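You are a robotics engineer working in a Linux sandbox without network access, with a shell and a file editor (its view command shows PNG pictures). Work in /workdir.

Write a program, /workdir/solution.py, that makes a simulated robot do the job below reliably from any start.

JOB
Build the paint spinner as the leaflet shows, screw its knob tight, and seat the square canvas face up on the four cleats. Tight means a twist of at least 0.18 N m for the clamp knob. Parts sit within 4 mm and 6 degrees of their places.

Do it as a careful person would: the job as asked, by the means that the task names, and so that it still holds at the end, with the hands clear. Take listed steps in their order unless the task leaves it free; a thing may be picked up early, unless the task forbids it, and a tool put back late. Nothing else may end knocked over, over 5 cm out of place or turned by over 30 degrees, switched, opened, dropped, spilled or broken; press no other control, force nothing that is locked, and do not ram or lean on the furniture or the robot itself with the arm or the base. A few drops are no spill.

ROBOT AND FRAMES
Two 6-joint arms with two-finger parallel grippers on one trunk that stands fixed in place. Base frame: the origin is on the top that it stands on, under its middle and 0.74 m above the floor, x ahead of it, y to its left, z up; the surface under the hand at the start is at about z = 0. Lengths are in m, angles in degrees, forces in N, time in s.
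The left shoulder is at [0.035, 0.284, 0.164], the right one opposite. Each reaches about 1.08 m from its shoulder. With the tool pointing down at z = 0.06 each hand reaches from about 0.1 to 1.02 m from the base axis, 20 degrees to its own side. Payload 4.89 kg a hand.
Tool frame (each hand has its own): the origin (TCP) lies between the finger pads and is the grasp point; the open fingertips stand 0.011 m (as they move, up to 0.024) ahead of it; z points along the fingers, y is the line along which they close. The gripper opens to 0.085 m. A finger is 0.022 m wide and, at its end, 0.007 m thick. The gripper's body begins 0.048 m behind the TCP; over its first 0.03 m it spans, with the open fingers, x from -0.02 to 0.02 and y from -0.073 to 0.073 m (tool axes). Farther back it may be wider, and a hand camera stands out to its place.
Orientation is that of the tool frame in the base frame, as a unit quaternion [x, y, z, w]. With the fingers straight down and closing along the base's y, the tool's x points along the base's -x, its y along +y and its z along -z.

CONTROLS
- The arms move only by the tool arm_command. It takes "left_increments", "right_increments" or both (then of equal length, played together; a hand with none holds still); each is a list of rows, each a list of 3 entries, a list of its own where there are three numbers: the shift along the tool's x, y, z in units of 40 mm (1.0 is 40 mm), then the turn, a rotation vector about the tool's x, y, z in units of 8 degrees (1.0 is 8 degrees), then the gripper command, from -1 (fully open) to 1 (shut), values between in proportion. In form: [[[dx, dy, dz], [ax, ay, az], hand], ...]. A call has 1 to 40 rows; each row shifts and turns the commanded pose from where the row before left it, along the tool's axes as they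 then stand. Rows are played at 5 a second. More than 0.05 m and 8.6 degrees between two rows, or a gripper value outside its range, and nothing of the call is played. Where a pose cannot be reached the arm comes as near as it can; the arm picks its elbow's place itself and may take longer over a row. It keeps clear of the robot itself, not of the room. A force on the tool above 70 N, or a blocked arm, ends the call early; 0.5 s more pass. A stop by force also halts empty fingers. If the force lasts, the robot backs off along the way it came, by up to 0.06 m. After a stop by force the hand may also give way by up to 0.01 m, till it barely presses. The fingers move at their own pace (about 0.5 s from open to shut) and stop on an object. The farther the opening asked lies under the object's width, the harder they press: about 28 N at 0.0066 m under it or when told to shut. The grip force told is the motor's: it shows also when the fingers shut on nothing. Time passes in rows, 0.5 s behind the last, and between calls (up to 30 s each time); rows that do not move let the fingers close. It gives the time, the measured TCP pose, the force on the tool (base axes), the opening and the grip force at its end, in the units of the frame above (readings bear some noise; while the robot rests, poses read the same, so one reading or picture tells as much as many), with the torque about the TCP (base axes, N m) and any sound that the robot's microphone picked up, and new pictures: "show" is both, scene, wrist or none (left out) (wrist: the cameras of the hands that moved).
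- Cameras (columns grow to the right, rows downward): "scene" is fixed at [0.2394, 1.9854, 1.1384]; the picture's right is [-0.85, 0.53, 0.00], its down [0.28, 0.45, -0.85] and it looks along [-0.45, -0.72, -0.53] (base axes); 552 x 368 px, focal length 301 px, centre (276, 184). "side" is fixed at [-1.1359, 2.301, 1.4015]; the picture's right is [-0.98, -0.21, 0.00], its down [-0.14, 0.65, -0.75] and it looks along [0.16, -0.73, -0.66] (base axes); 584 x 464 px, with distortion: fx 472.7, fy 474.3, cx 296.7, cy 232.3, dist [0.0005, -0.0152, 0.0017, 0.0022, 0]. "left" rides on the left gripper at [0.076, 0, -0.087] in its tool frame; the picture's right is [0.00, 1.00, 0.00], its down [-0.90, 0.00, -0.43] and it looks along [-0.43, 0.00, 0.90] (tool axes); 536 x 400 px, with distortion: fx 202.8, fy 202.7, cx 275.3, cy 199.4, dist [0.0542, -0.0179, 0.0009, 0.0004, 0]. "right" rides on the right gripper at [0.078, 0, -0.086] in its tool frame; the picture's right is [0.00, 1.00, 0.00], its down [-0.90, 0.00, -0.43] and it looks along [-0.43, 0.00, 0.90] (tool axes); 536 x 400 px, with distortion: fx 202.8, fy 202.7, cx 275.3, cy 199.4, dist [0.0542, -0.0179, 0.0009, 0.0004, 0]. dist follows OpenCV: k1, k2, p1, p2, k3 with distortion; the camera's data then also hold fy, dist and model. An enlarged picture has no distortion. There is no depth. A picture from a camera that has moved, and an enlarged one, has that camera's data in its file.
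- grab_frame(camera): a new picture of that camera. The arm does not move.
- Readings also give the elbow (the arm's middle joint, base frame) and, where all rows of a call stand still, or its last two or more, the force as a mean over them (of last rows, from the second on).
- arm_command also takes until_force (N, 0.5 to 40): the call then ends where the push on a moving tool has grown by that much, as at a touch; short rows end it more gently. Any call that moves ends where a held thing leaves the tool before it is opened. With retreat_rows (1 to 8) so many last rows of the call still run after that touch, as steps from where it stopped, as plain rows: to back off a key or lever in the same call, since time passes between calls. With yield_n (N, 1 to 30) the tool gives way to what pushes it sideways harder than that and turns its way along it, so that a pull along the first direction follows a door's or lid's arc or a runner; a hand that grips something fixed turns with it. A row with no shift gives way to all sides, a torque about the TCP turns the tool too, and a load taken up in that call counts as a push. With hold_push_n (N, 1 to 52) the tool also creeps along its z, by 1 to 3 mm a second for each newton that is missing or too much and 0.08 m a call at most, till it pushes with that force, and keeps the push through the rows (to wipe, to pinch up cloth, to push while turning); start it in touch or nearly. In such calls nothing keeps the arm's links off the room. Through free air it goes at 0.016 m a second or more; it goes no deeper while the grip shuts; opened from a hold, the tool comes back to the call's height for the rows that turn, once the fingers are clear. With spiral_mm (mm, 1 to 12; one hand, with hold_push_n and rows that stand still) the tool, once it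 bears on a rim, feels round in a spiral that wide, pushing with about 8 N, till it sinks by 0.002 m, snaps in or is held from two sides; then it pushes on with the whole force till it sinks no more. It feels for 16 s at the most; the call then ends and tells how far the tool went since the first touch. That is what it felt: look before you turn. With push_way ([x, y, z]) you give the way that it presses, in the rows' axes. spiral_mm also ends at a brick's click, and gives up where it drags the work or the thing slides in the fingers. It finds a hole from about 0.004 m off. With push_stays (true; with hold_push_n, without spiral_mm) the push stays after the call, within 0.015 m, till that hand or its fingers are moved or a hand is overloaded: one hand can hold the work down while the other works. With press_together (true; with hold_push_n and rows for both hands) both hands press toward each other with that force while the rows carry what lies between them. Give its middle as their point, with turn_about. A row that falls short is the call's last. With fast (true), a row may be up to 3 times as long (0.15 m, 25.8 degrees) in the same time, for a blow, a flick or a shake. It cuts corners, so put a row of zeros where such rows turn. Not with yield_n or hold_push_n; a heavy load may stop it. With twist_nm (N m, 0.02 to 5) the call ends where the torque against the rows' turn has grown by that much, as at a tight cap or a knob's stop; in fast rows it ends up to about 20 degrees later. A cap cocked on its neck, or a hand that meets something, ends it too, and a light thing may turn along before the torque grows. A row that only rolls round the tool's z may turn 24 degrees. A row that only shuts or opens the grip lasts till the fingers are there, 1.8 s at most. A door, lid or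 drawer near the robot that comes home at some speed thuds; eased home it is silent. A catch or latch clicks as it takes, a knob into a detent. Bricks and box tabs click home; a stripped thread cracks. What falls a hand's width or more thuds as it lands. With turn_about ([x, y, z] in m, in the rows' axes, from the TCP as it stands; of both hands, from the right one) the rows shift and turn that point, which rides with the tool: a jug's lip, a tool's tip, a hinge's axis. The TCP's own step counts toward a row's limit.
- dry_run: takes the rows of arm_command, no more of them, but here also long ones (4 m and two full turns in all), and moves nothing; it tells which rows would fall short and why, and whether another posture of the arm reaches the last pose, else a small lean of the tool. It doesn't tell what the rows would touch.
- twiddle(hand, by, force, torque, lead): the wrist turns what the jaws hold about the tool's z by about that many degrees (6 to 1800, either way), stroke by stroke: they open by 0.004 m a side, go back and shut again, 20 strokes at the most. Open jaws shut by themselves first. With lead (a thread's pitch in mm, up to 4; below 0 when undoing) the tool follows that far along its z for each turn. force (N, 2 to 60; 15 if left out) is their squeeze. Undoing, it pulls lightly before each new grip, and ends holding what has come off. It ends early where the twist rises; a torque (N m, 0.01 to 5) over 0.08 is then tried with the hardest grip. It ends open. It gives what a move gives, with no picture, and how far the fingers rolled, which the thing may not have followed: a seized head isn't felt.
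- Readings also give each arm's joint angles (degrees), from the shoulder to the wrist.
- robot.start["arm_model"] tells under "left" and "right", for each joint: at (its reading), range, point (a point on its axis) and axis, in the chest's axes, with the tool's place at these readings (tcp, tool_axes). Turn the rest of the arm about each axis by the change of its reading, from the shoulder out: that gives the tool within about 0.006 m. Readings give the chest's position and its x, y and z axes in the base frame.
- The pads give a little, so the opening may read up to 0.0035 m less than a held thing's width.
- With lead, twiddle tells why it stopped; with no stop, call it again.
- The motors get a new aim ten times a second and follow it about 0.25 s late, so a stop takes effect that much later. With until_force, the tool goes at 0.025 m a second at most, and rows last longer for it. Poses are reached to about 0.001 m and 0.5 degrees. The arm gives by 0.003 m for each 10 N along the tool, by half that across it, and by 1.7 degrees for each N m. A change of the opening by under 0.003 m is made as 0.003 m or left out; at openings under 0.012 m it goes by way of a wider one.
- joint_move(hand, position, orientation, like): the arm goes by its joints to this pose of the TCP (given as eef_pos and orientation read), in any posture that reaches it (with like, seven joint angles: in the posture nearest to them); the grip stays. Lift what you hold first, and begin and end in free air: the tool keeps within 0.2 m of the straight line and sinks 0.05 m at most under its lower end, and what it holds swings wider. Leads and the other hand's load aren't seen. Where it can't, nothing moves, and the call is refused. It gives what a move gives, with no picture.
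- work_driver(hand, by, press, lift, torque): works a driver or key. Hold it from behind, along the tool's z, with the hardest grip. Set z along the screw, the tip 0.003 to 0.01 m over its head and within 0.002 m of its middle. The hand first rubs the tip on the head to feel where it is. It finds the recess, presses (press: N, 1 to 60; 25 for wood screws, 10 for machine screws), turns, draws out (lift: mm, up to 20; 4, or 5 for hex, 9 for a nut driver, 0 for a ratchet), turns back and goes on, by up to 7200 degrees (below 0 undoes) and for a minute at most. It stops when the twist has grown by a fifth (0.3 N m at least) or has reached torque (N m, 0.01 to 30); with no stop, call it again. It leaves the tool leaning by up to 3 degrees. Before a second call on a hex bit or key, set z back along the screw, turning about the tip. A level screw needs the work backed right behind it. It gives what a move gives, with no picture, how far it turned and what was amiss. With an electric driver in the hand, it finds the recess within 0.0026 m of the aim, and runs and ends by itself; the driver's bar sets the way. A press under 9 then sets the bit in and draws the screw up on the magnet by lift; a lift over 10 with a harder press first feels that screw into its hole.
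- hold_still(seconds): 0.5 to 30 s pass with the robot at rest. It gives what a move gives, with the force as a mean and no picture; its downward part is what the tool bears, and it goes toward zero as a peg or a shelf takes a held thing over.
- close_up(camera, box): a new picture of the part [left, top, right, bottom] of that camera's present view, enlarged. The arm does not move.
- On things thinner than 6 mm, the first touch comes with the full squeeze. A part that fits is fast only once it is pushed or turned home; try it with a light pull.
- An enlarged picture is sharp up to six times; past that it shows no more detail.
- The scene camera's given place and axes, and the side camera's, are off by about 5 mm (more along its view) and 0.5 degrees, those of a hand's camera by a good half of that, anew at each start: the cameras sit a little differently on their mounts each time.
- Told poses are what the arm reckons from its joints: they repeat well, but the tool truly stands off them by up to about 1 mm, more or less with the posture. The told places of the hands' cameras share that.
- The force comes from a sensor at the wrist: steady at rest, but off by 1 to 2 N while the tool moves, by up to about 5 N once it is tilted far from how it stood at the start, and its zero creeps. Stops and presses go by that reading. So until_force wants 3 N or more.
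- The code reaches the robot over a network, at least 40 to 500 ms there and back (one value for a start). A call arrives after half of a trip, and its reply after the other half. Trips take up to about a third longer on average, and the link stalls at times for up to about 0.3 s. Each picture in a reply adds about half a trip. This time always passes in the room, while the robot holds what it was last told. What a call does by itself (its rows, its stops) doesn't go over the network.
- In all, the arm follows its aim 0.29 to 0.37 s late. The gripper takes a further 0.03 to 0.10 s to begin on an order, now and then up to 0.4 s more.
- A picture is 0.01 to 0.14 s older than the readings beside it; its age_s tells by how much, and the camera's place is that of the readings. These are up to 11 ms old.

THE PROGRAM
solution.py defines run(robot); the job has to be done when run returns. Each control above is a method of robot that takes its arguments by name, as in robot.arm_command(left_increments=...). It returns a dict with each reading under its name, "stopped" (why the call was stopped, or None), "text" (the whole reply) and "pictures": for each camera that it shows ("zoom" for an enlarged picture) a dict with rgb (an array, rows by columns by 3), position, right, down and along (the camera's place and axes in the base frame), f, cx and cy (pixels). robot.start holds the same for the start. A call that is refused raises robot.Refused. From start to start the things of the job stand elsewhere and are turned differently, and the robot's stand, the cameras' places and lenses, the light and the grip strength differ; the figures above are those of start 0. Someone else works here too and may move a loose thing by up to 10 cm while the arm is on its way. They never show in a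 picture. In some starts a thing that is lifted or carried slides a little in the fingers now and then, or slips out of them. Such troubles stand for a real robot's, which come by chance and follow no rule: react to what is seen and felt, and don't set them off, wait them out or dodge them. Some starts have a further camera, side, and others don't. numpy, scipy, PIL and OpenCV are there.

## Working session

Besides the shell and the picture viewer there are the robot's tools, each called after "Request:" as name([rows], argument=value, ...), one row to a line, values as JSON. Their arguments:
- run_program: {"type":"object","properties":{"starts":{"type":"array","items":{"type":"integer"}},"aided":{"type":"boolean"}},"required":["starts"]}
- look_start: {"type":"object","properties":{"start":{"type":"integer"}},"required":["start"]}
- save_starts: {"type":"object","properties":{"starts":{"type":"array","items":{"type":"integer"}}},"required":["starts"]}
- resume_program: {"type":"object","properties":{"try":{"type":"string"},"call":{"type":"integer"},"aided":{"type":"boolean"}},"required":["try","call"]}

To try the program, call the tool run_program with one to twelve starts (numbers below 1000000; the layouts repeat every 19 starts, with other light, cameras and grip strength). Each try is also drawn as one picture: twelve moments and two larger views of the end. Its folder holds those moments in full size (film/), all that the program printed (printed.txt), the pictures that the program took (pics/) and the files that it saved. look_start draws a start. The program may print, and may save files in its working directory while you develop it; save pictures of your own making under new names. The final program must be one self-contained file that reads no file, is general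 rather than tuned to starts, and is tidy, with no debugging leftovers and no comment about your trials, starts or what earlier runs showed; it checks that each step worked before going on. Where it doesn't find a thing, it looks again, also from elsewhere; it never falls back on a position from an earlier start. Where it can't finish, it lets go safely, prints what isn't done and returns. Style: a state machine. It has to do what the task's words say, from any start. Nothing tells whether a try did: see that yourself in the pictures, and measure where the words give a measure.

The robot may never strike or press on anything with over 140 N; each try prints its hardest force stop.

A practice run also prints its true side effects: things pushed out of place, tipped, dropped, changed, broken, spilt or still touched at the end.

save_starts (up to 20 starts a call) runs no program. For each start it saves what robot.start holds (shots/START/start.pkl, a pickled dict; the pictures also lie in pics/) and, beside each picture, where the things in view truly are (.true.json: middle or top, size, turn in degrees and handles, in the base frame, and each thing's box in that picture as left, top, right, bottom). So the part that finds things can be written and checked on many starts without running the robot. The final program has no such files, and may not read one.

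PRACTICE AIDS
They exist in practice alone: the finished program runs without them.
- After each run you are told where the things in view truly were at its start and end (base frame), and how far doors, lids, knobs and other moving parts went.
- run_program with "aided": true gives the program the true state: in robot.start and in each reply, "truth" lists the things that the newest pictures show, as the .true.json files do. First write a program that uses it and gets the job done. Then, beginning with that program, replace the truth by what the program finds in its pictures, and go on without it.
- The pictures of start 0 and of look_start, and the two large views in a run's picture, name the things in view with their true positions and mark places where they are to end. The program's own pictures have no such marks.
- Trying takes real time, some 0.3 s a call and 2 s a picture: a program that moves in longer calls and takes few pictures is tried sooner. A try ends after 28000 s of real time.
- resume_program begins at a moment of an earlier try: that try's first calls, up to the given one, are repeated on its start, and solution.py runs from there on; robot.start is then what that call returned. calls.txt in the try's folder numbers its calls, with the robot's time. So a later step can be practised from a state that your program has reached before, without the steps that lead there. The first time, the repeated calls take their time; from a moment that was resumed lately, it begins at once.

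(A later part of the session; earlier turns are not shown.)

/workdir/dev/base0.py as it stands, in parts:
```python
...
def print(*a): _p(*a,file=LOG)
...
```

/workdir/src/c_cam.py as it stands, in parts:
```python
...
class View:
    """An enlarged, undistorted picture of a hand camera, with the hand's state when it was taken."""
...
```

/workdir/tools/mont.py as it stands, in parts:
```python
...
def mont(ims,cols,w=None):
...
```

Request:
run_program(starts=[0,1,2,3,4,5,6,7,8,9], aided=true)

```text
start 0: the program ran to its end; ended at 77 s after 72 calls; force stops 0; side effects: none; picture: runs/013_start0/film.png
truly, at the start (base frame, m): spinner foot middle [0.404, -0.049, 0.037], turned 136.0 degrees; spinner hub middle [0.239, 0.3, 0.039], turned 38.0 degrees; lower arm middle [0.484, 0.207, 0.015], turned -96.0 degrees; upper arm middle [0.405, 0.23, 0.015], turned -90.0 degrees; canvas cleat middle [0.491, -0.198, 0.033], turned 113.0 degrees; square canvas middle [0.44, -0.285, 0.085], turned -90.0 degrees; spinner leaflet middle [0.63, -0.035, 0.133], turned -90.0 degrees; mailer leaflet middle [0.624, 0.485, 0.133], turned -90.0 degrees; spinner board middle [0.355, -0.035, 0.017], turned -90.0 degrees
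truly, at the end (base frame, m): spinner foot middle [0.404, -0.049, 0.037], turned 136.0 degrees; thrust bearing middle [0.301, 0.145, 0.014], turned 17.0 degrees; spinner hub middle [0.239, 0.3, 0.039], turned 38.0 degrees; lower arm middle [0.484, 0.207, 0.015], turned -96.0 degrees; upper arm middle [0.405, 0.23, 0.015], turned -90.0 degrees; brass washer middle [0.245, -0.215, 0.019], turned -90.0 degrees; canvas cleat middle [0.491, -0.198, 0.033], turned 113.0 degrees; canvas cleat middle [0.381, -0.429, 0.033], turned 124.0 degrees; canvas cleat middle [0.302, -0.416, 0.021], turned 157.0 degrees; canvas cleat middle [0.387, -0.306, 0.033], turned -112.0 degrees; square canvas middle [0.44, -0.285, 0.085], turned -90.0 degrees; mailer leaflet middle [0.624, 0.485, 0.133], turned -90.0 degrees

start 1: the program ran to its end; ended at 100 s after 71 calls; force stops 0; side effects: none; picture: runs/013_start1/film.png
truly, at the start (base frame, m): spinner foot middle [0.379, -0.049, 0.037], turned 92.0 degrees; thrust bearing middle [0.308, -0.15, 0.014], turned 74.0 degrees; spinner hub middle [0.207, -0.002, 0.039], turned -85.0 degrees; lower arm middle [0.344, 0.205, 0.015], turned 91.0 degrees; upper arm middle [0.429, 0.235, 0.015], turned -105.0 degrees; brass washer middle [0.245, -0.215, 0.019], turned -90.0 degrees; canvas cleat middle [0.401, -0.191, 0.033], turned 167.0 degrees; canvas cleat middle [0.318, -0.419, 0.033], turned -146.0 degrees; canvas cleat middle [0.457, -0.387, 0.033], turned 89.0 degrees; canvas cleat middle [0.403, -0.261, 0.033], turned 82.0 degrees; square canvas middle [0.44, -0.285, 0.085], turned -90.0 degrees; clamp knob middle [0.098, -0.03, 0.008], turned -107.0 degrees; spinner leaflet middle [0.633, -0.065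, 0.133], turned -90.0 degrees; spinner board middle [0.355, -0.035, 0.017], turned -90.0 degrees
truly, at the end (base frame, m): spinner foot middle [0.379, -0.049, 0.037], turned 92.0 degrees; thrust bearing middle [0.308, -0.15, 0.014], turned 74.0 degrees; spinner hub middle [0.207, -0.002, 0.039], turned -85.0 degrees; lower arm middle [0.344, 0.205, 0.015], turned 91.0 degrees; upper arm middle [0.429, 0.235, 0.015], turned -105.0 degrees; brass washer middle [0.245, -0.215, 0.019], turned -90.0 degrees; canvas cleat middle [0.401, -0.191, 0.033], turned 167.0 degrees; canvas cleat middle [0.318, -0.419, 0.033], turned -146.0 degrees; canvas cleat middle [0.457, -0.387, 0.033], turned 89.0 degrees; canvas cleat middle [0.403, -0.261, 0.033], turned 82.0 degrees; square canvas middle [0.44, -0.285, 0.085], turned -90.0 degrees; clamp knob middle [0.098, -0.03, 0.008], turned -107.0 degrees; mailer leaflet middle [0.624, 0.485, 0.133], turned -90.0 degrees

start 2: the program ran to its end; ended at 88 s after 71 calls; force stops 0; side effects: none; picture: runs/013_start2/film.png
truly, at the start (base frame, m): spinner foot middle [0.37, 0.057, 0.037], turned 77.0 degrees; thrust bearing middle [0.301, 0.206, 0.014], turned -159.0 degrees; spinner hub middle [0.2, 0.135, 0.039], turned -60.0 degrees; lower arm middle [0.321, 0.392, 0.015], turned -89.0 degrees; upper arm middle [0.417, 0.415, 0.015], turned -72.0 degrees; canvas cleat middle [0.325, -0.105, 0.034], turned -90.0 degrees; canvas cleat middle [0.5, -0.167, 0.033], turned 87.0 degrees; canvas cleat middle [0.424, -0.307, 0.033], turned -85.0 degrees; canvas cleat middle [0.399, -0.229, 0.033], turned 13.0 degrees; square canvas middle [0.44, -0.185, 0.085], turned -90.0 degrees; clamp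 knob middle [0.178, -0.237, 0.01], turned 49.0 degrees; spinner leaflet middle [0.63, 0.065, 0.133], turned -90.0 degrees; spinner board middle [0.355, 0.065, 0.017], turned -90.0 degrees; mailer leaflet middle [0.624, 0.585, 0.133], turned -90.0 degrees
truly, at the end (base frame, m): spinner foot middle [0.37, 0.057, 0.037], turned 77.0 degrees; thrust bearing middle [0.301, 0.206, 0.014], turned -159.0 degrees; spinner hub middle [0.2, 0.135, 0.039], turned -60.0 degrees; lower arm middle [0.321, 0.392, 0.015], turned -89.0 degrees; upper arm middle [0.417, 0.415, 0.015], turned -72.0 degrees; brass washer middle [0.245, -0.115, 0.019], turned -90.0 degrees; canvas cleat middle [0.325, -0.105, 0.034], turned -90.0 degrees; canvas cleat middle [0.5, -0.167, 0.033], turned 87.0 degrees; canvas cleat middle [0.424, -0.307, 0.033], turned -85.0 degrees; canvas cleat middle [0.399, -0.229, 0.033], turned 13.0 degrees; square canvas middle [0.44, -0.185, 0.085], turned -90.0 degrees; clamp knob middle [0.178, -0.237, 0.01], turned 49.0 degrees; mailer leaflet middle [0.624, 0.585, 0.133], turned -90.0 degrees

start 3: the program ran to its end; ended at 84 s after 71 calls; force stops 0; side effects: none; picture: runs/013_start3/film.png
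truly, at the start (base frame, m): spinner foot middle [0.358, 0.081, 0.037], turned 131.0 degrees; spinner hub middle [0.172, 0.28, 0.039], turned 143.0 degrees; lower arm middle [0.275, 0.314, 0.015], turned -85.0 degrees; upper arm middle [0.419, 0.318, 0.015], turned 93.0 degrees; canvas cleat middle [0.41, -0.118, 0.033], turned -117.0 degrees; canvas cleat middle [0.434, -0.222, 0.033], turned 54.0 degrees; square canvas middle [0.39, -0.235, 0.085], turned -90.0 degrees; spinner leaflet middle [0.585, -0.007, 0.133], turned -91.0 degrees; mailer leaflet middle [0.574, 0.535, 0.133], turned -90.0 degrees; spinner board middle [0.305, 0.015, 0.017], turned -90.0 degrees
truly, at the end (base frame, m): spinner foot middle [0.358, 0.081, 0.037], turned 131.0 degrees; thrust bearing middle [0.195, -0.092, 0.014], turned -30.0 degrees; spinner hub middle [0.172, 0.28, 0.039], turned 143.0 degrees; lower arm middle [0.275, 0.314, 0.015], turned -85.0 degrees; upper arm middle [0.419, 0.318, 0.015], turned 93.0 degrees; brass washer middle [0.195, -0.165, 0.019], turned -90.0 degrees; canvas cleat middle [0.41, -0.118, 0.033], turned -117.0 degrees; canvas cleat middle [0.329, -0.259, 0.033], turned 117.0 degrees; canvas cleat middle [0.434, -0.222, 0.033], turned 54.0 degrees; canvas cleat middle [0.306, -0.37, 0.033], turned -55.0 degrees; square canvas middle [0.39, -0.235, 0.085], turned -90.0 degrees; mailer leaflet middle [0.574, 0.535, 0.133], turned -90.0 degrees

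start 4: the program ran to its end; ended at 78 s after 71 calls; force stops 0; side effects: none; picture: runs/013_start4/film.png
truly, at the start (base frame, m): spinner foot middle [0.32, 0.065, 0.037], turned -90.0 degrees; thrust bearing middle [0.238, 0.192, 0.014], turned -71.0 degrees; spinner hub middle [0.204, 0.37, 0.039], turned -35.0 degrees; lower arm middle [0.346, 0.432, 0.015], turned 75.0 degrees; upper arm middle [0.445, 0.376, 0.015], turned -86.0 degrees; brass washer middle [0.245, -0.115, 0.019], turned -90.0 degrees; canvas cleat middle [0.461, 0.167, 0.033], turned -105.0 degrees; canvas cleat middle [0.402, -0.254, 0.033], turned 4.0 degrees; canvas cleat middle [0.494, -0.184, 0.033], turned -19.0 degrees; canvas cleat middle [0.375, -0.308, 0.033], turned 175.0 degrees; square canvas middle [0.44, -0.185, 0.085], turned -90.0 degrees; clamp knob middle [0.206, 0.042, 0.017], turned -63.0 degrees; mailer leaflet middle [0.624, 0.585, 0.133], turned -90.0 degrees; spinner leaflet middle [0.63, 0.065, 0.133], turned -90.0 degrees; spinner board middle [0.355, 0.065, 0.017], turned -90.0 degrees
truly, at the end (base frame, m): spinner foot middle [0.32, 0.065, 0.037], turned -90.0 degrees; thrust bearing middle [0.238, 0.192, 0.014], turned -71.0 degrees; spinner hub middle [0.204, 0.37, 0.039], turned -35.0 degrees; lower arm middle [0.346, 0.432, 0.015], turned 75.0 degrees; upper arm middle [0.445, 0.376, 0.015], turned -86.0 degrees; brass washer middle [0.245, -0.115, 0.019], turned -90.0 degrees; canvas cleat middle [0.461, 0.167, 0.033], turned -105.0 degrees; canvas cleat middle [0.402, -0.254, 0.033], turned 4.0 degrees; canvas cleat middle [0.494, -0.184, 0.033], turned -19.0 degrees; canvas cleat middle [0.375, -0.308, 0.033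], turned 175.0 degrees; square canvas middle [0.44, -0.185, 0.085], turned -90.0 degrees; clamp knob middle [0.206, 0.042, 0.017], turned -63.0 degrees; mailer leaflet middle [0.624, 0.585, 0.133], turned -90.0 degrees

start 5: the program ran to its end; ended at 99 s after 72 calls; force stops 0; side effects: none; picture: runs/013_start5/film.png
truly, at the start (base frame, m): spinner foot middle [0.271, -0.031, 0.037], turned 163.0 degrees; spinner hub middle [0.073, 0.1, 0.03], turned 37.0 degrees; lower arm middle [0.295, 0.28, 0.015], turned -90.0 degrees; upper arm middle [0.355, 0.28, 0.015], turned -90.0 degrees; canvas cleat middle [0.403, 0.008, 0.033], turned 45.0 degrees; canvas cleat middle [0.465, -0.274, 0.033], turned -21.0 degrees; canvas cleat middle [0.312, -0.302, 0.021], turned 45.0 degrees; square canvas middle [0.39, -0.235, 0.085], turned -90.0 degrees; clamp knob middle [0.084, -0.063, 0.008], turned 151.0 degrees; spinner leaflet middle [0.58, 0.015, 0.133], turned -90.0 degrees; mailer leaflet middle [0.573, 0.535, 0.133], turned -90.0 degrees
truly, at the end (base frame, m): spinner foot middle [0.271, -0.031, 0.037], turned 163.0 degrees; thrust bearing middle [0.247, 0.095, 0.014], turned 67.0 degrees; spinner hub middle [0.073, 0.1, 0.03], turned 37.0 degrees; lower arm middle [0.295, 0.28, 0.015], turned -90.0 degrees; upper arm middle [0.355, 0.28, 0.015], turned -90.0 degrees; brass washer middle [0.195, -0.165, 0.019], turned -90.0 degrees; canvas cleat middle [0.403, 0.008, 0.033], turned 45.0 degrees; canvas cleat middle [0.292, -0.394, 0.033], turned -141.0 degrees; canvas cleat middle [0.465, -0.274, 0.033], turned -21.0 degrees; canvas cleat middle [0.312, -0.302, 0.021], turned 45.0 degrees; square canvas middle [0.39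, -0.235, 0.085], turned -90.0 degrees; clamp knob middle [0.084, -0.063, 0.008], turned 151.0 degrees; mailer leaflet middle [0.573, 0.535, 0.133], turned -90.0 degrees

start 6: the program ran to its end; ended at 78 s after 71 calls; force stops 0; side effects: none; picture: runs/013_start6/film.png
truly, at the start (base frame, m): spinner foot middle [0.425, 0.055, 0.037], turned -18.0 degrees; thrust bearing middle [0.253, 0.179, 0.014], turned -2.0 degrees; spinner hub middle [0.194, 0.356, 0.039], turned -55.0 degrees; lower arm middle [0.335, 0.329, 0.015], turned -90.0 degrees; upper arm middle [0.41, 0.39, 0.015], turned -89.0 degrees; canvas cleat middle [0.384, -0.148, 0.033], turned 106.0 degrees; canvas cleat middle [0.388, -0.195, 0.033], turned 80.0 degrees; canvas cleat middle [0.408, -0.318, 0.033], turned 14.0 degrees; canvas cleat middle [0.336, -0.238, 0.033], turned -156.0 degrees; square canvas middle [0.43, -0.186, 0.085], turned -90.0 degrees; clamp knob middle [0.269, -0.332, 0.017], turned -99.0 degrees; spinner leaflet middle [0.635, 0.043, 0.133], turned -89.0 degrees; mailer leaflet middle [0.624, 0.585, 0.133], turned -90.0 degrees; spinner board middle [0.345, 0.064, 0.017], turned -90.0 degrees
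truly, at the end (base frame, m): spinner foot middle [0.425, 0.055, 0.037], turned -18.0 degrees; thrust bearing middle [0.253, 0.179, 0.014], turned -2.0 degrees; spinner hub middle [0.194, 0.356, 0.039], turned -55.0 degrees; lower arm middle [0.335, 0.329, 0.015], turned -90.0 degrees; upper arm middle [0.41, 0.39, 0.015], turned -89.0 degrees; brass washer middle [0.235, -0.116, 0.019], turned -90.0 degrees; canvas cleat middle [0.384, -0.148, 0.033], turned 106.0 degrees; canvas cleat middle [0.388, -0.195, 0.033], turned 80.0 degrees; canvas cleat middle [0.408, -0.318, 0.033], turned 14.0 degrees; canvas cleat middle [0.336, -0.238, 0.033], turned -156.0 degrees; square canvas middle [0.43, -0.186, 0.085], turned -90.0 degrees; clamp knob middle [0.269, -0.332, 0.017], turned -99.0 degrees; mailer leaflet middle [0.624, 0.585, 0.133], turned -90.0 degrees

start 7: the program ran to its end; ended at 74 s after 71 calls; force stops 0; side effects: none; picture: runs/013_start7/film.png
truly, at the start (base frame, m): spinner foot middle [0.27, 0.015, 0.037], turned -90.0 degrees; spinner hub middle [0.156, 0.205, 0.039], turned -168.0 degrees; lower arm middle [0.295, 0.28, 0.015], turned -90.0 degrees; upper arm middle [0.38, 0.264, 0.015], turned 101.0 degrees; brass washer middle [0.195, -0.165, 0.019], turned -90.0 degrees; canvas cleat middle [0.398, 0.038, 0.033], turned 103.0 degrees; canvas cleat middle [0.294, -0.375, 0.033], turned -101.0 degrees; canvas cleat middle [0.465, -0.29, 0.033], turned -68.0 degrees; canvas cleat middle [0.321, -0.241, 0.033], turned -100.0 degrees; square canvas middle [0.39, -0.235, 0.085], turned -90.0 degrees; clamp knob middle [-0.01, -0.121, 0.008], turned 108.0 degrees; spinner leaflet middle [0.585, -0.008,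 0.133], turned -90.0 degrees; mailer leaflet middle [0.574, 0.535, 0.133], turned -90.0 degrees; spinner board middle [0.305, 0.015, 0.017], turned -90.0 degrees
truly, at the end (base frame, m): spinner foot middle [0.27, 0.015, 0.037], turned -90.0 degrees; spinner hub middle [0.156, 0.205, 0.039], turned -168.0 degrees; lower arm middle [0.295, 0.28, 0.015], turned -90.0 degrees; upper arm middle [0.38, 0.264, 0.015], turned 101.0 degrees; brass washer middle [0.195, -0.165, 0.019], turned -90.0 degrees; canvas cleat middle [0.398, 0.038, 0.033], turned 103.0 degrees; canvas cleat middle [0.294, -0.375, 0.033], turned -101.0 degrees; canvas cleat middle [0.465, -0.29, 0.033], turned -68.0 degrees; canvas cleat middle [0.321, -0.241, 0.033], turned -100.0 degrees; square canvas middle [0.39, -0.235, 0.085], turned -90.0 degrees; clamp knob middle [-0.01, -0.121, 0.008], turned 108.0 degrees; mailer leaflet middle [0.574, 0.535, 0.133], turned -90.0 degrees

start 8: the program ran to its end; ended at 71 s after 70 calls; force stops 0; side effects: none; picture: runs/013_start8/film.png
truly, at the start (base frame, m): spinner foot middle [0.329, 0.129, 0.037], turned 126.0 degrees; spinner hub middle [0.193, 0.395, 0.039], turned 105.0 degrees; lower arm middle [0.321, 0.394, 0.015], turned -88.0 degrees; upper arm middle [0.405, 0.417, 0.015], turned -73.0 degrees; canvas cleat middle [0.476, 0.164, 0.033], turned 105.0 degrees; canvas cleat middle [0.375, -0.27, 0.033], turned -16.0 degrees; canvas cleat middle [0.415, -0.319, 0.033], turned 149.0 degrees; canvas cleat middle [0.361, -0.325, 0.033], turned 116.0 degrees; square canvas middle [0.44, -0.185, 0.085], turned -90.0 degrees; mailer leaflet middle [0.624, 0.585, 0.133], turned -90.0 degrees; spinner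 leaflet middle [0.63, 0.065, 0.133], turned -90.0 degrees; spinner board middle [0.355, 0.065, 0.017], turned -90.0 degrees
truly, at the end (base frame, m): spinner foot middle [0.329, 0.129, 0.037], turned 126.0 degrees; thrust bearing middle [0.07, 0.247, 0.005], turned 118.0 degrees; spinner hub middle [0.193, 0.395, 0.039], turned 105.0 degrees; lower arm middle [0.321, 0.394, 0.015], turned -88.0 degrees; upper arm middle [0.405, 0.417, 0.015], turned -73.0 degrees; brass washer middle [0.245, -0.115, 0.019], turned -90.0 degrees; canvas cleat middle [0.476, 0.164, 0.033], turned 105.0 degrees; canvas cleat middle [0.375, -0.27, 0.033], turned -16.0 degrees; canvas cleat middle [0.415, -0.319, 0.033], turned 149.0 degrees; canvas cleat middle [0.361, -0.325, 0.033], turned 116.0 degrees; square canvas middle [0.44, -0.185, 0.085], turned -90.0 degrees; clamp knob middle [0.125, 0.096, 0.008], turned -44.0 degrees; mailer leaflet middle [0.624, 0.585, 0.133], turned -90.0 degrees

start 9: the program ran to its end; ended at 82 s after 70 calls; force stops 0; side effects: none; picture: runs/013_start9/film.png
truly, at the start (base frame, m): spinner foot middle [0.402, 0.075, 0.037], turned -179.0 degrees; thrust bearing middle [0.174, 0.421, 0.014], turned -111.0 degrees; spinner hub middle [0.203, 0.095, 0.039], turned -47.0 degrees; lower arm middle [0.295, 0.33, 0.015], turned -90.0 degrees; upper arm middle [0.393, 0.343, 0.015], turned 107.0 degrees; brass washer middle [0.195, -0.115, 0.019], turned -90.0 degrees; canvas cleat middle [0.285, -0.033, 0.033], turned 169.0 degrees; canvas cleat middle [0.311, -0.34, 0.033], turned 146.0 degrees; canvas cleat middle [0.325, -0.219, 0.033], turned -151.0 degrees; canvas cleat middle [0.324, -0.292, 0.033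], turned -167.0 degrees; square canvas middle [0.39, -0.185, 0.085], turned -90.0 degrees; clamp knob middle [0.106, 0.086, 0.008], turned 102.0 degrees; spinner leaflet middle [0.585, 0.057, 0.133], turned -90.0 degrees; spinner board middle [0.305, 0.065, 0.017], turned -90.0 degrees; mailer leaflet middle [0.574, 0.585, 0.133], turned -90.0 degrees
truly, at the end (base frame, m): spinner foot middle [0.402, 0.075, 0.037], turned -179.0 degrees; thrust bearing middle [0.174, 0.421, 0.014], turned -111.0 degrees; spinner hub middle [0.203, 0.095, 0.039], turned -47.0 degrees; lower arm middle [0.295, 0.33, 0.015], turned -90.0 degrees; upper arm middle [0.393, 0.343, 0.015], turned 107.0 degrees; brass washer middle [0.195, -0.115, 0.019], turned -90.0 degrees; canvas cleat middle [0.285, -0.033, 0.033], turned 169.0 degrees; canvas cleat middle [0.311, -0.34, 0.033], turned 146.0 degrees; canvas cleat middle [0.325, -0.219, 0.033], turned -151.0 degrees; canvas cleat middle [0.324, -0.292, 0.033], turned -167.0 degrees; square canvas middle [0.39, -0.185, 0.085], turned -90.0 degrees; clamp knob middle [0.106, 0.086, 0.008], turned 102.0 degrees; mailer leaflet middle [0.574, 0.585, 0.133], turned -90.0 degrees
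```

Request:
run_program(starts=[10,11,12,13,14,15,16,17,18], aided=true)

```text
start 10: the program ran to its end; ended at 70 s after 73 calls; force stops 0; side effects: none; picture: runs/014_start10/film.png
truly, at the start (base frame, m): spinner foot middle [0.416, -0.014, 0.037], turned 122.0 degrees; spinner hub middle [0.192, 0.343, 0.039], turned 116.0 degrees; lower arm middle [0.337, 0.341, 0.015], turned -103.0 degrees; upper arm middle [0.437, 0.332, 0.015], turned -105.0 degrees; canvas cleat middle [0.383, -0.17, 0.033], turned -154.0 degrees; canvas cleat middle [0.498, -0.258, 0.033], turned 177.0 degrees; canvas cleat middle [0.378, -0.308, 0.021], turned 93.0 degrees; canvas cleat middle [0.327, -0.439, 0.012], turned 132.0 degrees; square canvas middle [0.44, -0.235, 0.085], turned -90.0 degrees; clamp knob middle [0.251, -0.291, 0.017], turned -141.0 degrees; spinner leaflet middle [0.63, 0.015, 0.133], turned -90.0 degrees; mailer leaflet middle [0.623, 0.535, 0.133], turned -90.0 degrees; spinner board middle [0.355, 0.015, 0.017], turned -90.0 degrees
truly, at the end (base frame, m): spinner foot middle [0.416, -0.014, 0.037], turned 122.0 degrees; thrust bearing middle [0.193, 0.038, 0.014], turned -69.0 degrees; spinner hub middle [0.192, 0.343, 0.039], turned 116.0 degrees; lower arm middle [0.337, 0.341, 0.015], turned -103.0 degrees; upper arm middle [0.437, 0.332, 0.015], turned -105.0 degrees; brass washer middle [0.245, -0.165, 0.019], turned -90.0 degrees; canvas cleat middle [0.383, -0.17, 0.033], turned -154.0 degrees; canvas cleat middle [0.498, -0.258, 0.033], turned 177.0 degrees; canvas cleat middle [0.378, -0.308, 0.021], turned 93.0 degrees; canvas cleat middle [0.327, -0.439, 0.012], turned 132.0 degrees; square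 canvas middle [0.44, -0.235, 0.085], turned -90.0 degrees; clamp knob middle [0.251, -0.291, 0.017], turned -141.0 degrees; mailer leaflet middle [0.623, 0.535, 0.133], turned -90.0 degrees

start 11: the program ran to its end; ended at 98 s after 71 calls; force stops 0; side effects: none; picture: runs/014_start11/film.png
truly, at the start (base frame, m): spinner foot middle [0.302, -0.07, 0.037], turned -147.0 degrees; thrust bearing middle [0.13, -0.2, 0.011], turned -139.0 degrees; spinner hub middle [0.21, 0.264, 0.039], turned -56.0 degrees; lower arm middle [0.294, 0.302, 0.015], turned 96.0 degrees; upper arm middle [0.367, 0.173, 0.015], turned 96.0 degrees; brass washer middle [0.192, -0.252, 0.019], turned -90.0 degrees; canvas cleat middle [0.271, -0.195, 0.033], turned -74.0 degrees; canvas cleat middle [0.314, -0.319, 0.033], turned 25.0 degrees; canvas cleat middle [0.447, -0.367, 0.033], turned 141.0 degrees; square canvas middle [0.387, -0.321, 0.085], turned -90.0 degrees; clamp knob middle [0.193, -0.445, 0.017], turned 56.0 degrees; spinner leaflet middle [0.58, -0.085, 0.133], turned -90.0 degrees; mailer leaflet middle [0.574, 0.435, 0.133], turned -90.0 degrees; spinner board middle [0.301, -0.072, 0.017], turned -90.0 degrees
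truly, at the end (base frame, m): spinner foot middle [0.302, -0.07, 0.037], turned -147.0 degrees; thrust bearing middle [0.13, -0.2, 0.011], turned -139.0 degrees; spinner hub middle [0.21, 0.264, 0.039], turned -56.0 degrees; lower arm middle [0.294, 0.302, 0.015], turned 96.0 degrees; upper arm middle [0.367, 0.173, 0.015], turned 96.0 degrees; brass washer middle [0.192, -0.252, 0.019], turned -90.0 degrees; canvas cleat middle [0.271, -0.195, 0.033], turned -74.0 degrees; canvas cleat middle [0.314, -0.319, 0.033], turned 25.0 degrees; canvas cleat middle [0.296, -0.472, 0.033], turned -93.0 degrees; canvas cleat middle [0.447, -0.367, 0.033], turned 141.0 degrees; square canvas middle [0.387, -0.321, 0.085], turned -90.0 degrees; clamp knob middle [0.193, -0.445, 0.017], turned 56.0 degrees; mailer leaflet middle [0.574, 0.435, 0.133], turned -90.0 degrees; spinner leaflet middle [0.58, -0.085, 0.133], turned -90.0 degrees

start 12: the program ran to its end; ended at 74 s after 71 calls; force stops 0; side effects: none; picture: runs/014_start12/film.png
truly, at the start (base frame, m): spinner foot middle [0.382, 0.072, 0.037], turned -180.0 degrees; spinner hub middle [0.244, 0.365, 0.039], turned -49.0 degrees; lower arm middle [0.332, 0.303, 0.015], turned -95.0 degrees; upper arm middle [0.436, 0.329, 0.015], turned -92.0 degrees; canvas cleat middle [0.35, -0.12, 0.033], turned -122.0 degrees; canvas cleat middle [0.388, -0.266, 0.033], turned 158.0 degrees; canvas cleat middle [0.321, -0.374, 0.033], turned -148.0 degrees; canvas cleat middle [0.374, -0.322, 0.033], turned -172.0 degrees; square canvas middle [0.431, -0.263, 0.085], turned -89.0 degrees; mailer leaflet middle [0.624, 0.485, 0.133], turned -90.0 degrees; spinner leaflet middle [0.629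, -0.037, 0.133], turned -89.0 degrees; spinner board middle [0.344, -0.014, 0.017], turned -89.0 degrees
truly, at the end (base frame, m): spinner foot middle [0.382, 0.072, 0.037], turned -180.0 degrees; thrust bearing middle [0.226, -0.03, 0.014], turned -60.0 degrees; spinner hub middle [0.244, 0.365, 0.039], turned -49.0 degrees; lower arm middle [0.332, 0.303, 0.015], turned -95.0 degrees; upper arm middle [0.436, 0.329, 0.015], turned -92.0 degrees; brass washer middle [0.235, -0.195, 0.019], turned -89.0 degrees; canvas cleat middle [0.35, -0.12, 0.033], turned -122.0 degrees; canvas cleat middle [0.388, -0.266, 0.033], turned 158.0 degrees; canvas cleat middle [0.321, -0.374, 0.033], turned -148.0 degrees; canvas cleat middle [0.374, -0.322, 0.033], turned -172.0 degrees; square canvas middle [0.431, -0.263, 0.085], turned -89.0 degrees; clamp knob middle [0.264, -0.371, 0.017], turned -124.0 degrees; mailer leaflet middle [0.624, 0.485, 0.133], turned -90.0 degrees

start 13: the program ran to its end; ended at 75 s after 71 calls; force stops 0; side effects: none; picture: runs/014_start13/film.png
truly, at the start (base frame, m): spinner foot middle [0.37, 0.095, 0.037], turned 82.0 degrees; spinner hub middle [0.111, 0.154, 0.03], turned -112.0 degrees; lower arm middle [0.345, 0.33, 0.015], turned -90.0 degrees; upper arm middle [0.405, 0.33, 0.015], turned -90.0 degrees; canvas cleat middle [0.379, -0.225, 0.033], turned 96.0 degrees; canvas cleat middle [0.486, -0.275, 0.033], turned 173.0 degrees; canvas cleat middle [0.412, -0.309, 0.033], turned -94.0 degrees; square canvas middle [0.44, -0.185, 0.085], turned -90.0 degrees; clamp knob middle [0.092, -0.151, 0.008], turned 34.0 degrees; spinner leaflet middle [0.635, 0.05, 0.133], turned -89.0 degrees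; mailer leaflet middle [0.624, 0.585, 0.133], turned -90.0 degrees; spinner board middle [0.355, 0.065, 0.017], turned -90.0 degrees
truly, at the end (base frame, m): spinner foot middle [0.37, 0.095, 0.037], turned 82.0 degrees; spinner hub middle [0.111, 0.154, 0.03], turned -112.0 degrees; lower arm middle [0.345, 0.33, 0.015], turned -90.0 degrees; upper arm middle [0.405, 0.33, 0.015], turned -90.0 degrees; brass washer middle [0.245, -0.115, 0.019], turned -90.0 degrees; canvas cleat middle [0.334, -0.032, 0.033], turned -96.0 degrees; canvas cleat middle [0.379, -0.225, 0.033], turned 96.0 degrees; canvas cleat middle [0.486, -0.275, 0.033], turned 173.0 degrees; canvas cleat middle [0.412, -0.309, 0.033], turned -94.0 degrees; square canvas middle [0.44, -0.185, 0.085], turned -90.0 degrees; clamp knob middle [0.092, -0.151, 0.008], turned 34.0 degrees; mailer leaflet middle [0.624, 0.585, 0.133], turned -90.0 degrees

start 14: the program ran to its end; ended at 73 s after 71 calls; force stops 0; side effects: none; picture: runs/014_start14/film.png
truly, at the start (base frame, m): spinner foot middle [0.331, -0.058, 0.037], turned 144.0 degrees; thrust bearing middle [0.295, 0.092, 0.014], turned 45.0 degrees; spinner hub middle [0.209, 0.27, 0.039], turned -144.0 degrees; lower arm middle [0.34, 0.265, 0.015], turned -81.0 degrees; upper arm middle [0.483, 0.248, 0.015], turned -94.0 degrees; canvas cleat middle [0.476, 0.074, 0.033], turned -109.0 degrees; canvas cleat middle [0.338, -0.421, 0.033], turned -128.0 degrees; canvas cleat middle [0.478, -0.295, 0.033], turned -16.0 degrees; canvas cleat middle [0.369, -0.336, 0.033], turned 174.0 degrees; square canvas middle [0.44, -0.285, 0.085], turned -90.0 degrees; clamp knob middle [0.177, -0.317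, 0.01], turned 43.0 degrees; spinner leaflet middle [0.634, -0.029, 0.133], turned -90.0 degrees; mailer leaflet middle [0.624, 0.485, 0.133], turned -90.0 degrees; spinner board middle [0.355, -0.035, 0.017], turned -90.0 degrees
truly, at the end (base frame, m): spinner foot middle [0.331, -0.058, 0.037], turned 144.0 degrees; thrust bearing middle [0.295, 0.092, 0.014], turned 45.0 degrees; spinner hub middle [0.209, 0.27, 0.039], turned -144.0 degrees; lower arm middle [0.34, 0.265, 0.015], turned -81.0 degrees; upper arm middle [0.483, 0.248, 0.015], turned -94.0 degrees; brass washer middle [0.245, -0.215, 0.019], turned -90.0 degrees; canvas cleat middle [0.476, 0.074, 0.033], turned -109.0 degrees; canvas cleat middle [0.338, -0.421, 0.033], turned -128.0 degrees; canvas cleat middle [0.478, -0.295, 0.033], turned -16.0 degrees; canvas cleat middle [0.369, -0.336, 0.033], turned 174.0 degrees; square canvas middle [0.44, -0.285, 0.085], turned -90.0 degrees; clamp knob middle [0.177, -0.317, 0.01], turned 43.0 degrees; mailer leaflet middle [0.624, 0.485, 0.133], turned -90.0 degrees

start 15: the program ran to its end; ended at 100 s after 71 calls; force stops 0; side effects: none; picture: runs/014_start15/film.png
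truly, at the start (base frame, m): spinner foot middle [0.303, 0.042, 0.037], turned -73.0 degrees; thrust bearing middle [0.162, 0.064, 0.014], turned 104.0 degrees; spinner hub middle [0.228, 0.419, 0.039], turned -85.0 degrees; lower arm middle [0.295, 0.33, 0.015], turned -90.0 degrees; upper arm middle [0.337, 0.319, 0.015], turned -88.0 degrees; brass washer middle [0.195, -0.115, 0.019], turned -90.0 degrees; canvas cleat middle [0.436, 0.026, 0.033], turned 60.0 degrees; canvas cleat middle [0.343, -0.291, 0.033], turned 179.0 degrees; canvas cleat middle [0.273, -0.353, 0.024], turned 59.0 degrees; canvas cleat middle [0.329, -0.208, 0.033], turned -169.0 degrees; square canvas middle [0.39, -0.185, 0.085], turned -90.0 degrees; clamp knob middle [0.052, -0.082, 0.008], turned 177.0 degrees; mailer leaflet middle [0.573, 0.585, 0.133], turned -90.0 degrees; spinner leaflet middle [0.58, 0.065, 0.133], turned -90.0 degrees; spinner board middle [0.305, 0.065, 0.017], turned -90.0 degrees
truly, at the end (base frame, m): spinner foot middle [0.303, 0.042, 0.037], turned -73.0 degrees; thrust bearing middle [0.162, 0.064, 0.014], turned 104.0 degrees; spinner hub middle [0.228, 0.419, 0.039], turned -85.0 degrees; lower arm middle [0.295, 0.33, 0.015], turned -90.0 degrees; upper arm middle [0.337, 0.319, 0.015], turned -88.0 degrees; brass washer middle [0.195, -0.115, 0.019], turned -90.0 degrees; canvas cleat middle [0.436, 0.026, 0.033], turned 60.0 degrees; canvas cleat middle [0.343, -0.291, 0.033], turned 179.0 degrees; canvas cleat middle [0.273, -0.353, 0.024], turned 59.0 degrees; canvas cleat middle [0.329, -0.208, 0.033], turned -169.0 degrees; square canvas middle [0.39, -0.185, 0.085], turned -90.0 degrees; clamp knob middle [0.052, -0.082, 0.008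], turned 177.0 degrees; mailer leaflet middle [0.573, 0.585, 0.133], turned -90.0 degrees; spinner leaflet middle [0.58, 0.065, 0.133], turned -90.0 degrees

start 16: the program ran to its end; ended at 75 s after 71 calls; force stops 0; side effects: none; picture: runs/014_start16/film.png
truly, at the start (base frame, m): spinner foot middle [0.325, -0.009, 0.037], turned 101.0 degrees; thrust bearing middle [0.033, 0.175, 0.005], turned -43.0 degrees; spinner hub middle [0.213, 0.374, 0.039], turned -114.0 degrees; lower arm middle [0.345, 0.28, 0.015], turned -90.0 degrees; upper arm middle [0.439, 0.299, 0.015], turned -63.0 degrees; brass washer middle [0.245, -0.165, 0.019], turned -90.0 degrees; canvas cleat middle [0.402, -0.204, 0.033], turned 96.0 degrees; canvas cleat middle [0.481, -0.295, 0.033], turned 21.0 degrees; canvas cleat middle [0.388, -0.308, 0.033], turned -63.0 degrees; canvas cleat middle [0.335, -0.372, 0.033], turned 39.0 degrees; square canvas middle [0.44, -0.235, 0.085], turned -90.0 degrees; clamp knob middle [0.083, -0.09, 0.008], turned -152.0 degrees; spinner leaflet middle [0.637, 0.017, 0.133], turned -90.0 degrees; spinner board middle [0.355, 0.015, 0.017], turned -90.0 degrees
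truly, at the end (base frame, m): spinner foot middle [0.325, -0.009, 0.037], turned 101.0 degrees; thrust bearing middle [0.033, 0.175, 0.005], turned -43.0 degrees; spinner hub middle [0.213, 0.374, 0.039], turned -114.0 degrees; lower arm middle [0.345, 0.28, 0.015], turned -90.0 degrees; upper arm middle [0.439, 0.299, 0.015], turned -63.0 degrees; brass washer middle [0.245, -0.165, 0.019], turned -90.0 degrees; canvas cleat middle [0.402, -0.204, 0.033], turned 96.0 degrees; canvas cleat middle [0.481, -0.295, 0.033], turned 21.0 degrees; canvas cleat middle [0.388, -0.308, 0.033], turned -63.0 degrees; canvas cleat middle [0.335, -0.372, 0.033], turned 39.0 degrees; square canvas middle [0.44, -0.235, 0.085], turned -90.0 degrees; clamp knob middle [0.083, -0.09, 0.008], turned -152.0 degrees; mailer leaflet middle [0.623, 0.535, 0.133], turned -90.0 degrees

start 17: the program ran to its end; ended at 80 s after 71 calls; force stops 0; side effects: none; picture: runs/014_start17/film.png
truly, at the start (base frame, m): spinner foot middle [0.438, -0.061, 0.037], turned -91.0 degrees; thrust bearing middle [0.261, 0.078, 0.014], turned 11.0 degrees; spinner hub middle [0.15, 0.237, 0.027], turned -125.0 degrees; lower arm middle [0.345, 0.23, 0.015], turned -90.0 degrees; upper arm middle [0.448, 0.257, 0.015], turned -99.0 degrees; brass washer middle [0.245, -0.215, 0.019], turned -90.0 degrees; canvas cleat middle [0.378, 0.075, 0.033], turned -31.0 degrees; canvas cleat middle [0.368, -0.477, 0.012], turned -162.0 degrees; canvas cleat middle [0.492, -0.357, 0.033], turned -172.0 degrees; canvas cleat middle [0.497, -0.267, 0.033], turned 95.0 degrees; square canvas middle [0.44, -0.285, 0.085], turned -90.0 degrees; clamp knob middle [0.298, -0.032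, 0.017], turned -155.0 degrees; spinner leaflet middle [0.637, -0.071, 0.133], turned -91.0 degrees; mailer leaflet middle [0.624, 0.485, 0.133], turned -90.0 degrees; spinner board middle [0.355, -0.035, 0.017], turned -90.0 degrees
truly, at the end (base frame, m): spinner foot middle [0.438, -0.061, 0.037], turned -91.0 degrees; thrust bearing middle [0.261, 0.078, 0.014], turned 11.0 degrees; spinner hub middle [0.15, 0.237, 0.027], turned -125.0 degrees; lower arm middle [0.345, 0.23, 0.015], turned -90.0 degrees; upper arm middle [0.448, 0.257, 0.015], turned -99.0 degrees; brass washer middle [0.245, -0.215, 0.019], turned -90.0 degrees; canvas cleat middle [0.378, 0.075, 0.033], turned -31.0 degrees; canvas cleat middle [0.368, -0.477, 0.012], turned -162.0 degrees; canvas cleat middle [0.492, -0.357, 0.033], turned -172.0 degrees; canvas cleat middle [0.497, -0.267, 0.033], turned 95.0 degrees; square canvas middle [0.44, -0.285, 0.085], turned -90.0 degrees; clamp knob middle [0.298, -0.032, 0.017], turned -155.0 degrees; mailer leaflet middle [0.624, 0.485, 0.133], turned -90.0 degrees

start 18: the program ran to its end; ended at 88 s after 71 calls; force stops 0; side effects: none; picture: runs/014_start18/film.png
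truly, at the start (base frame, m): spinner foot middle [0.321, -0.091, 0.037], turned 13.0 degrees; spinner hub middle [0.26, 0.135, 0.039], turned -27.0 degrees; lower arm middle [0.32, 0.297, 0.015], turned -126.0 degrees; upper arm middle [0.449, 0.286, 0.015], turned 101.0 degrees; canvas cleat middle [0.482, -0.088, 0.033], turned -36.0 degrees; canvas cleat middle [0.432, -0.394, 0.033], turned -89.0 degrees; canvas cleat middle [0.485, -0.349, 0.033], turned 27.0 degrees; canvas cleat middle [0.385, -0.421, 0.033], turned -61.0 degrees; square canvas middle [0.44, -0.285, 0.085], turned -90.0 degrees; spinner leaflet middle [0.63, -0.035, 0.133], turned -90.0 degrees; spinner board middle [0.355, -0.035, 0.017], turned -90.0 degrees
truly, at the end (base frame, m): spinner foot middle [0.321, -0.091, 0.037], turned 13.0 degrees; spinner hub middle [0.26, 0.135, 0.039], turned -27.0 degrees; lower arm middle [0.32, 0.297, 0.015], turned -126.0 degrees; upper arm middle [0.449, 0.286, 0.015], turned 101.0 degrees; brass washer middle [0.245, -0.215, 0.019], turned -90.0 degrees; canvas cleat middle [0.482, -0.088, 0.033], turned -36.0 degrees; canvas cleat middle [0.432, -0.394, 0.033], turned -89.0 degrees; canvas cleat middle [0.485, -0.349, 0.033], turned 27.0 degrees; canvas cleat middle [0.385, -0.421, 0.033], turned -61.0 degrees; square canvas middle [0.44, -0.285, 0.085], turned -90.0 degrees; clamp knob middle [0.098, -0.104, 0.008], turned -114.0 degrees; mailer leaflet middle [0.624, 0.485, 0.133], turned -90.0 degrees
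```

```bash
cd /workdir && cat > dev/data.py <<'E'
"""offline access to recorded runs"""
import pickle, glob, os, sys, types
import numpy as np, cv2
np.set_printoptions(precision=4,suppress=True,linewidth=200)
def load_views(run):
    f=open(os.path.join(run,'views.pkl'),'rb'); out=[]
    while True:
        try: out.append(pickle.load(f))
        except Exception: return out
def survey_run(s): return glob.glob(f'/workdir/runs/01[34]_start{s}')[0]
def all_truth(views):
    T={}
    for v in views:
        for t in v['truth'] or []: T[(t['name'],tuple(np.round(np.array(t['centre'])/0.004)))]=t
    return list(T.values())
def source(pat='/workdir/src/*.py'):
    m=types.ModuleType('sol'); sys.modules['sol']=m
    for f in sorted(glob.glob(pat)): exec(compile(open(f).read(),f,'exec'),m.__dict__)
    return m
class Cam:
    def __init__(s,mount,corr): s.mount=mount; s.correction=corr
def make_view(S,v,cam=None):
    p=dict(v['pic']); p['rgb']=cv2.imdecode(p['rgb'],1)
    w=S.View(cam or Cam(v['mount'],v['corr']),p,v['width']); w.rec=v
    return w
E
cat > /tmp/t.py <<'E'
import sys; sys.path.insert(0,'/workdir/dev')
from data import *
for s in range(19):
    V=load_views(survey_run(s)); T=all_truth(V)
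    names=[t['name'] for t in T]
    miss=[n for n,k in (('thrust bearing',1),('clamp knob',1),('spinner hub',1),('canvas cleat',4),('spinner board',1)) if names.count(n)!=k]
    print(s,len(V),miss,[(t['name'],t['centre'],t['tilt']) for t in T if (t['tilt']>1 and t['name']!='square canvas') or (t['centre'][0]<0.13)])
print(set(names))
E
python3 /tmp/t.py
```

```text
0 42 [] [('clamp knob', [0.076, -0.093, 0.008], 0), ('canvas cleat', [0.302, -0.416, 0.021], 80)]
1 41 [] [('clamp knob', [0.098, -0.03, 0.008], 0)]
2 41 [] [('clamp knob', [0.178, -0.237, 0.01], 15)]
3 41 [] [('clamp knob', [-0.008, -0.189, 0.008], 0)]
4 41 [] []
5 42 [] [('spinner hub', [0.073, 0.1, 0.03], 0), ('canvas cleat', [0.312, -0.302, 0.021], 80), ('clamp knob', [0.084, -0.063, 0.008], 0)]
6 41 [] []
7 41 [] [('clamp knob', [-0.01, -0.121, 0.008], 0), ('thrust bearing', [0.124, 0.295, 0.009], 17)]
8 40 [] [('thrust bearing', [0.07, 0.247, 0.005], 0), ('clamp knob', [0.125, 0.096, 0.008], 0)]
9 40 [] [('clamp knob', [0.106, 0.086, 0.008], 0)]
10 43 [] [('canvas cleat', [0.378, -0.308, 0.021], 80), ('canvas cleat', [0.327, -0.439, 0.012], 80)]
11 41 [] [('thrust bearing', [0.13, -0.2, 0.011], 26)]
12 41 [] []
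13 41 [] [('spinner hub', [0.111, 0.154, 0.03], 0), ('clamp knob', [0.092, -0.151, 0.008], 0)]
14 41 [] [('clamp knob', [0.177, -0.317, 0.01], 14)]
15 41 [] [('clamp knob', [0.052, -0.082, 0.008], 0)]
16 41 [] [('thrust bearing', [0.033, 0.175, 0.005], 0), ('clamp knob', [0.083, -0.09, 0.008], 0)]
17 41 [] [('spinner hub', [0.15, 0.237, 0.027], 59), ('canvas cleat', [0.368, -0.477, 0.012], 80)]
18 41 [] [('clamp knob', [0.098, -0.104, 0.008], 0)]
{'spinner board', 'mailer leaflet', 'square canvas', 'clamp knob', 'canvas cleat', 'upper arm', 'lower arm', 'spinner foot', 'brass washer', 'spinner hub', 'spinner leaflet', 'thrust bearing'}
```

```bash
cd /workdir && cat tools/mont.py; cat > /tmp/t.py <<'E'
import sys; sys.path.insert(0,'/workdir/dev'); sys.path.insert(0,'/workdir/tools')
from data import *
from mont import mont
ims=[]
for s in range(19):
    V=[v for v in load_views(survey_run(s)) if v['tag']=='survey']
    im=cv2.imdecode(V[6]['pic']['rgb'],1)[...,::-1].copy(); cv2.putText(im,str(s),(5,30),0,1,(0,255,0),2); ims.append(im)
cv2.imwrite('/tmp/m.png',mont(ims,5,380))
E
python3 /tmp/t.py
```

```text
import sys,cv2,numpy as np
def mont(ims,cols,w=None):
    if w: ims=[cv2.resize(i,(w,int(i.shape[0]*w/i.shape[1])),interpolation=cv2.INTER_CUBIC if w>i.shape[1] else cv2.INTER_AREA) for i in ims]
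    H=max(i.shape[0] for i in ims);W=max(i.shape[1] for i in ims)
    rows=(len(ims)+cols-1)//cols
    o=np.zeros((rows*H,cols*W,3),np.uint8)
    for k,i in enumerate(ims):
        if i.ndim==2: i=np.dstack([i]*3)
        o[k//cols*H:k//cols*H+i.shape[0],k%cols*W:k%cols*W+i.shape[1]]=i
    return o
if __name__=='__main__':
    out=sys.argv[1];cols=int(sys.argv[2]);w=int(sys.argv[3])
    ims=[]
    for f in sys.argv[4:]:
        i=cv2.imread(f)
        if w: i=cv2.resize(i,(w,int(i.shape[0]*w/i.shape[1])),interpolation=cv2.INTER_CUBIC if w>i.shape[1] else cv2.INTER_AREA)
        cv2.putText(i,f[-40:],(3,12),0,0.4,(0,255,0),1); ims.append(i)
    cv2.imwrite(out,mont(ims,cols))
```

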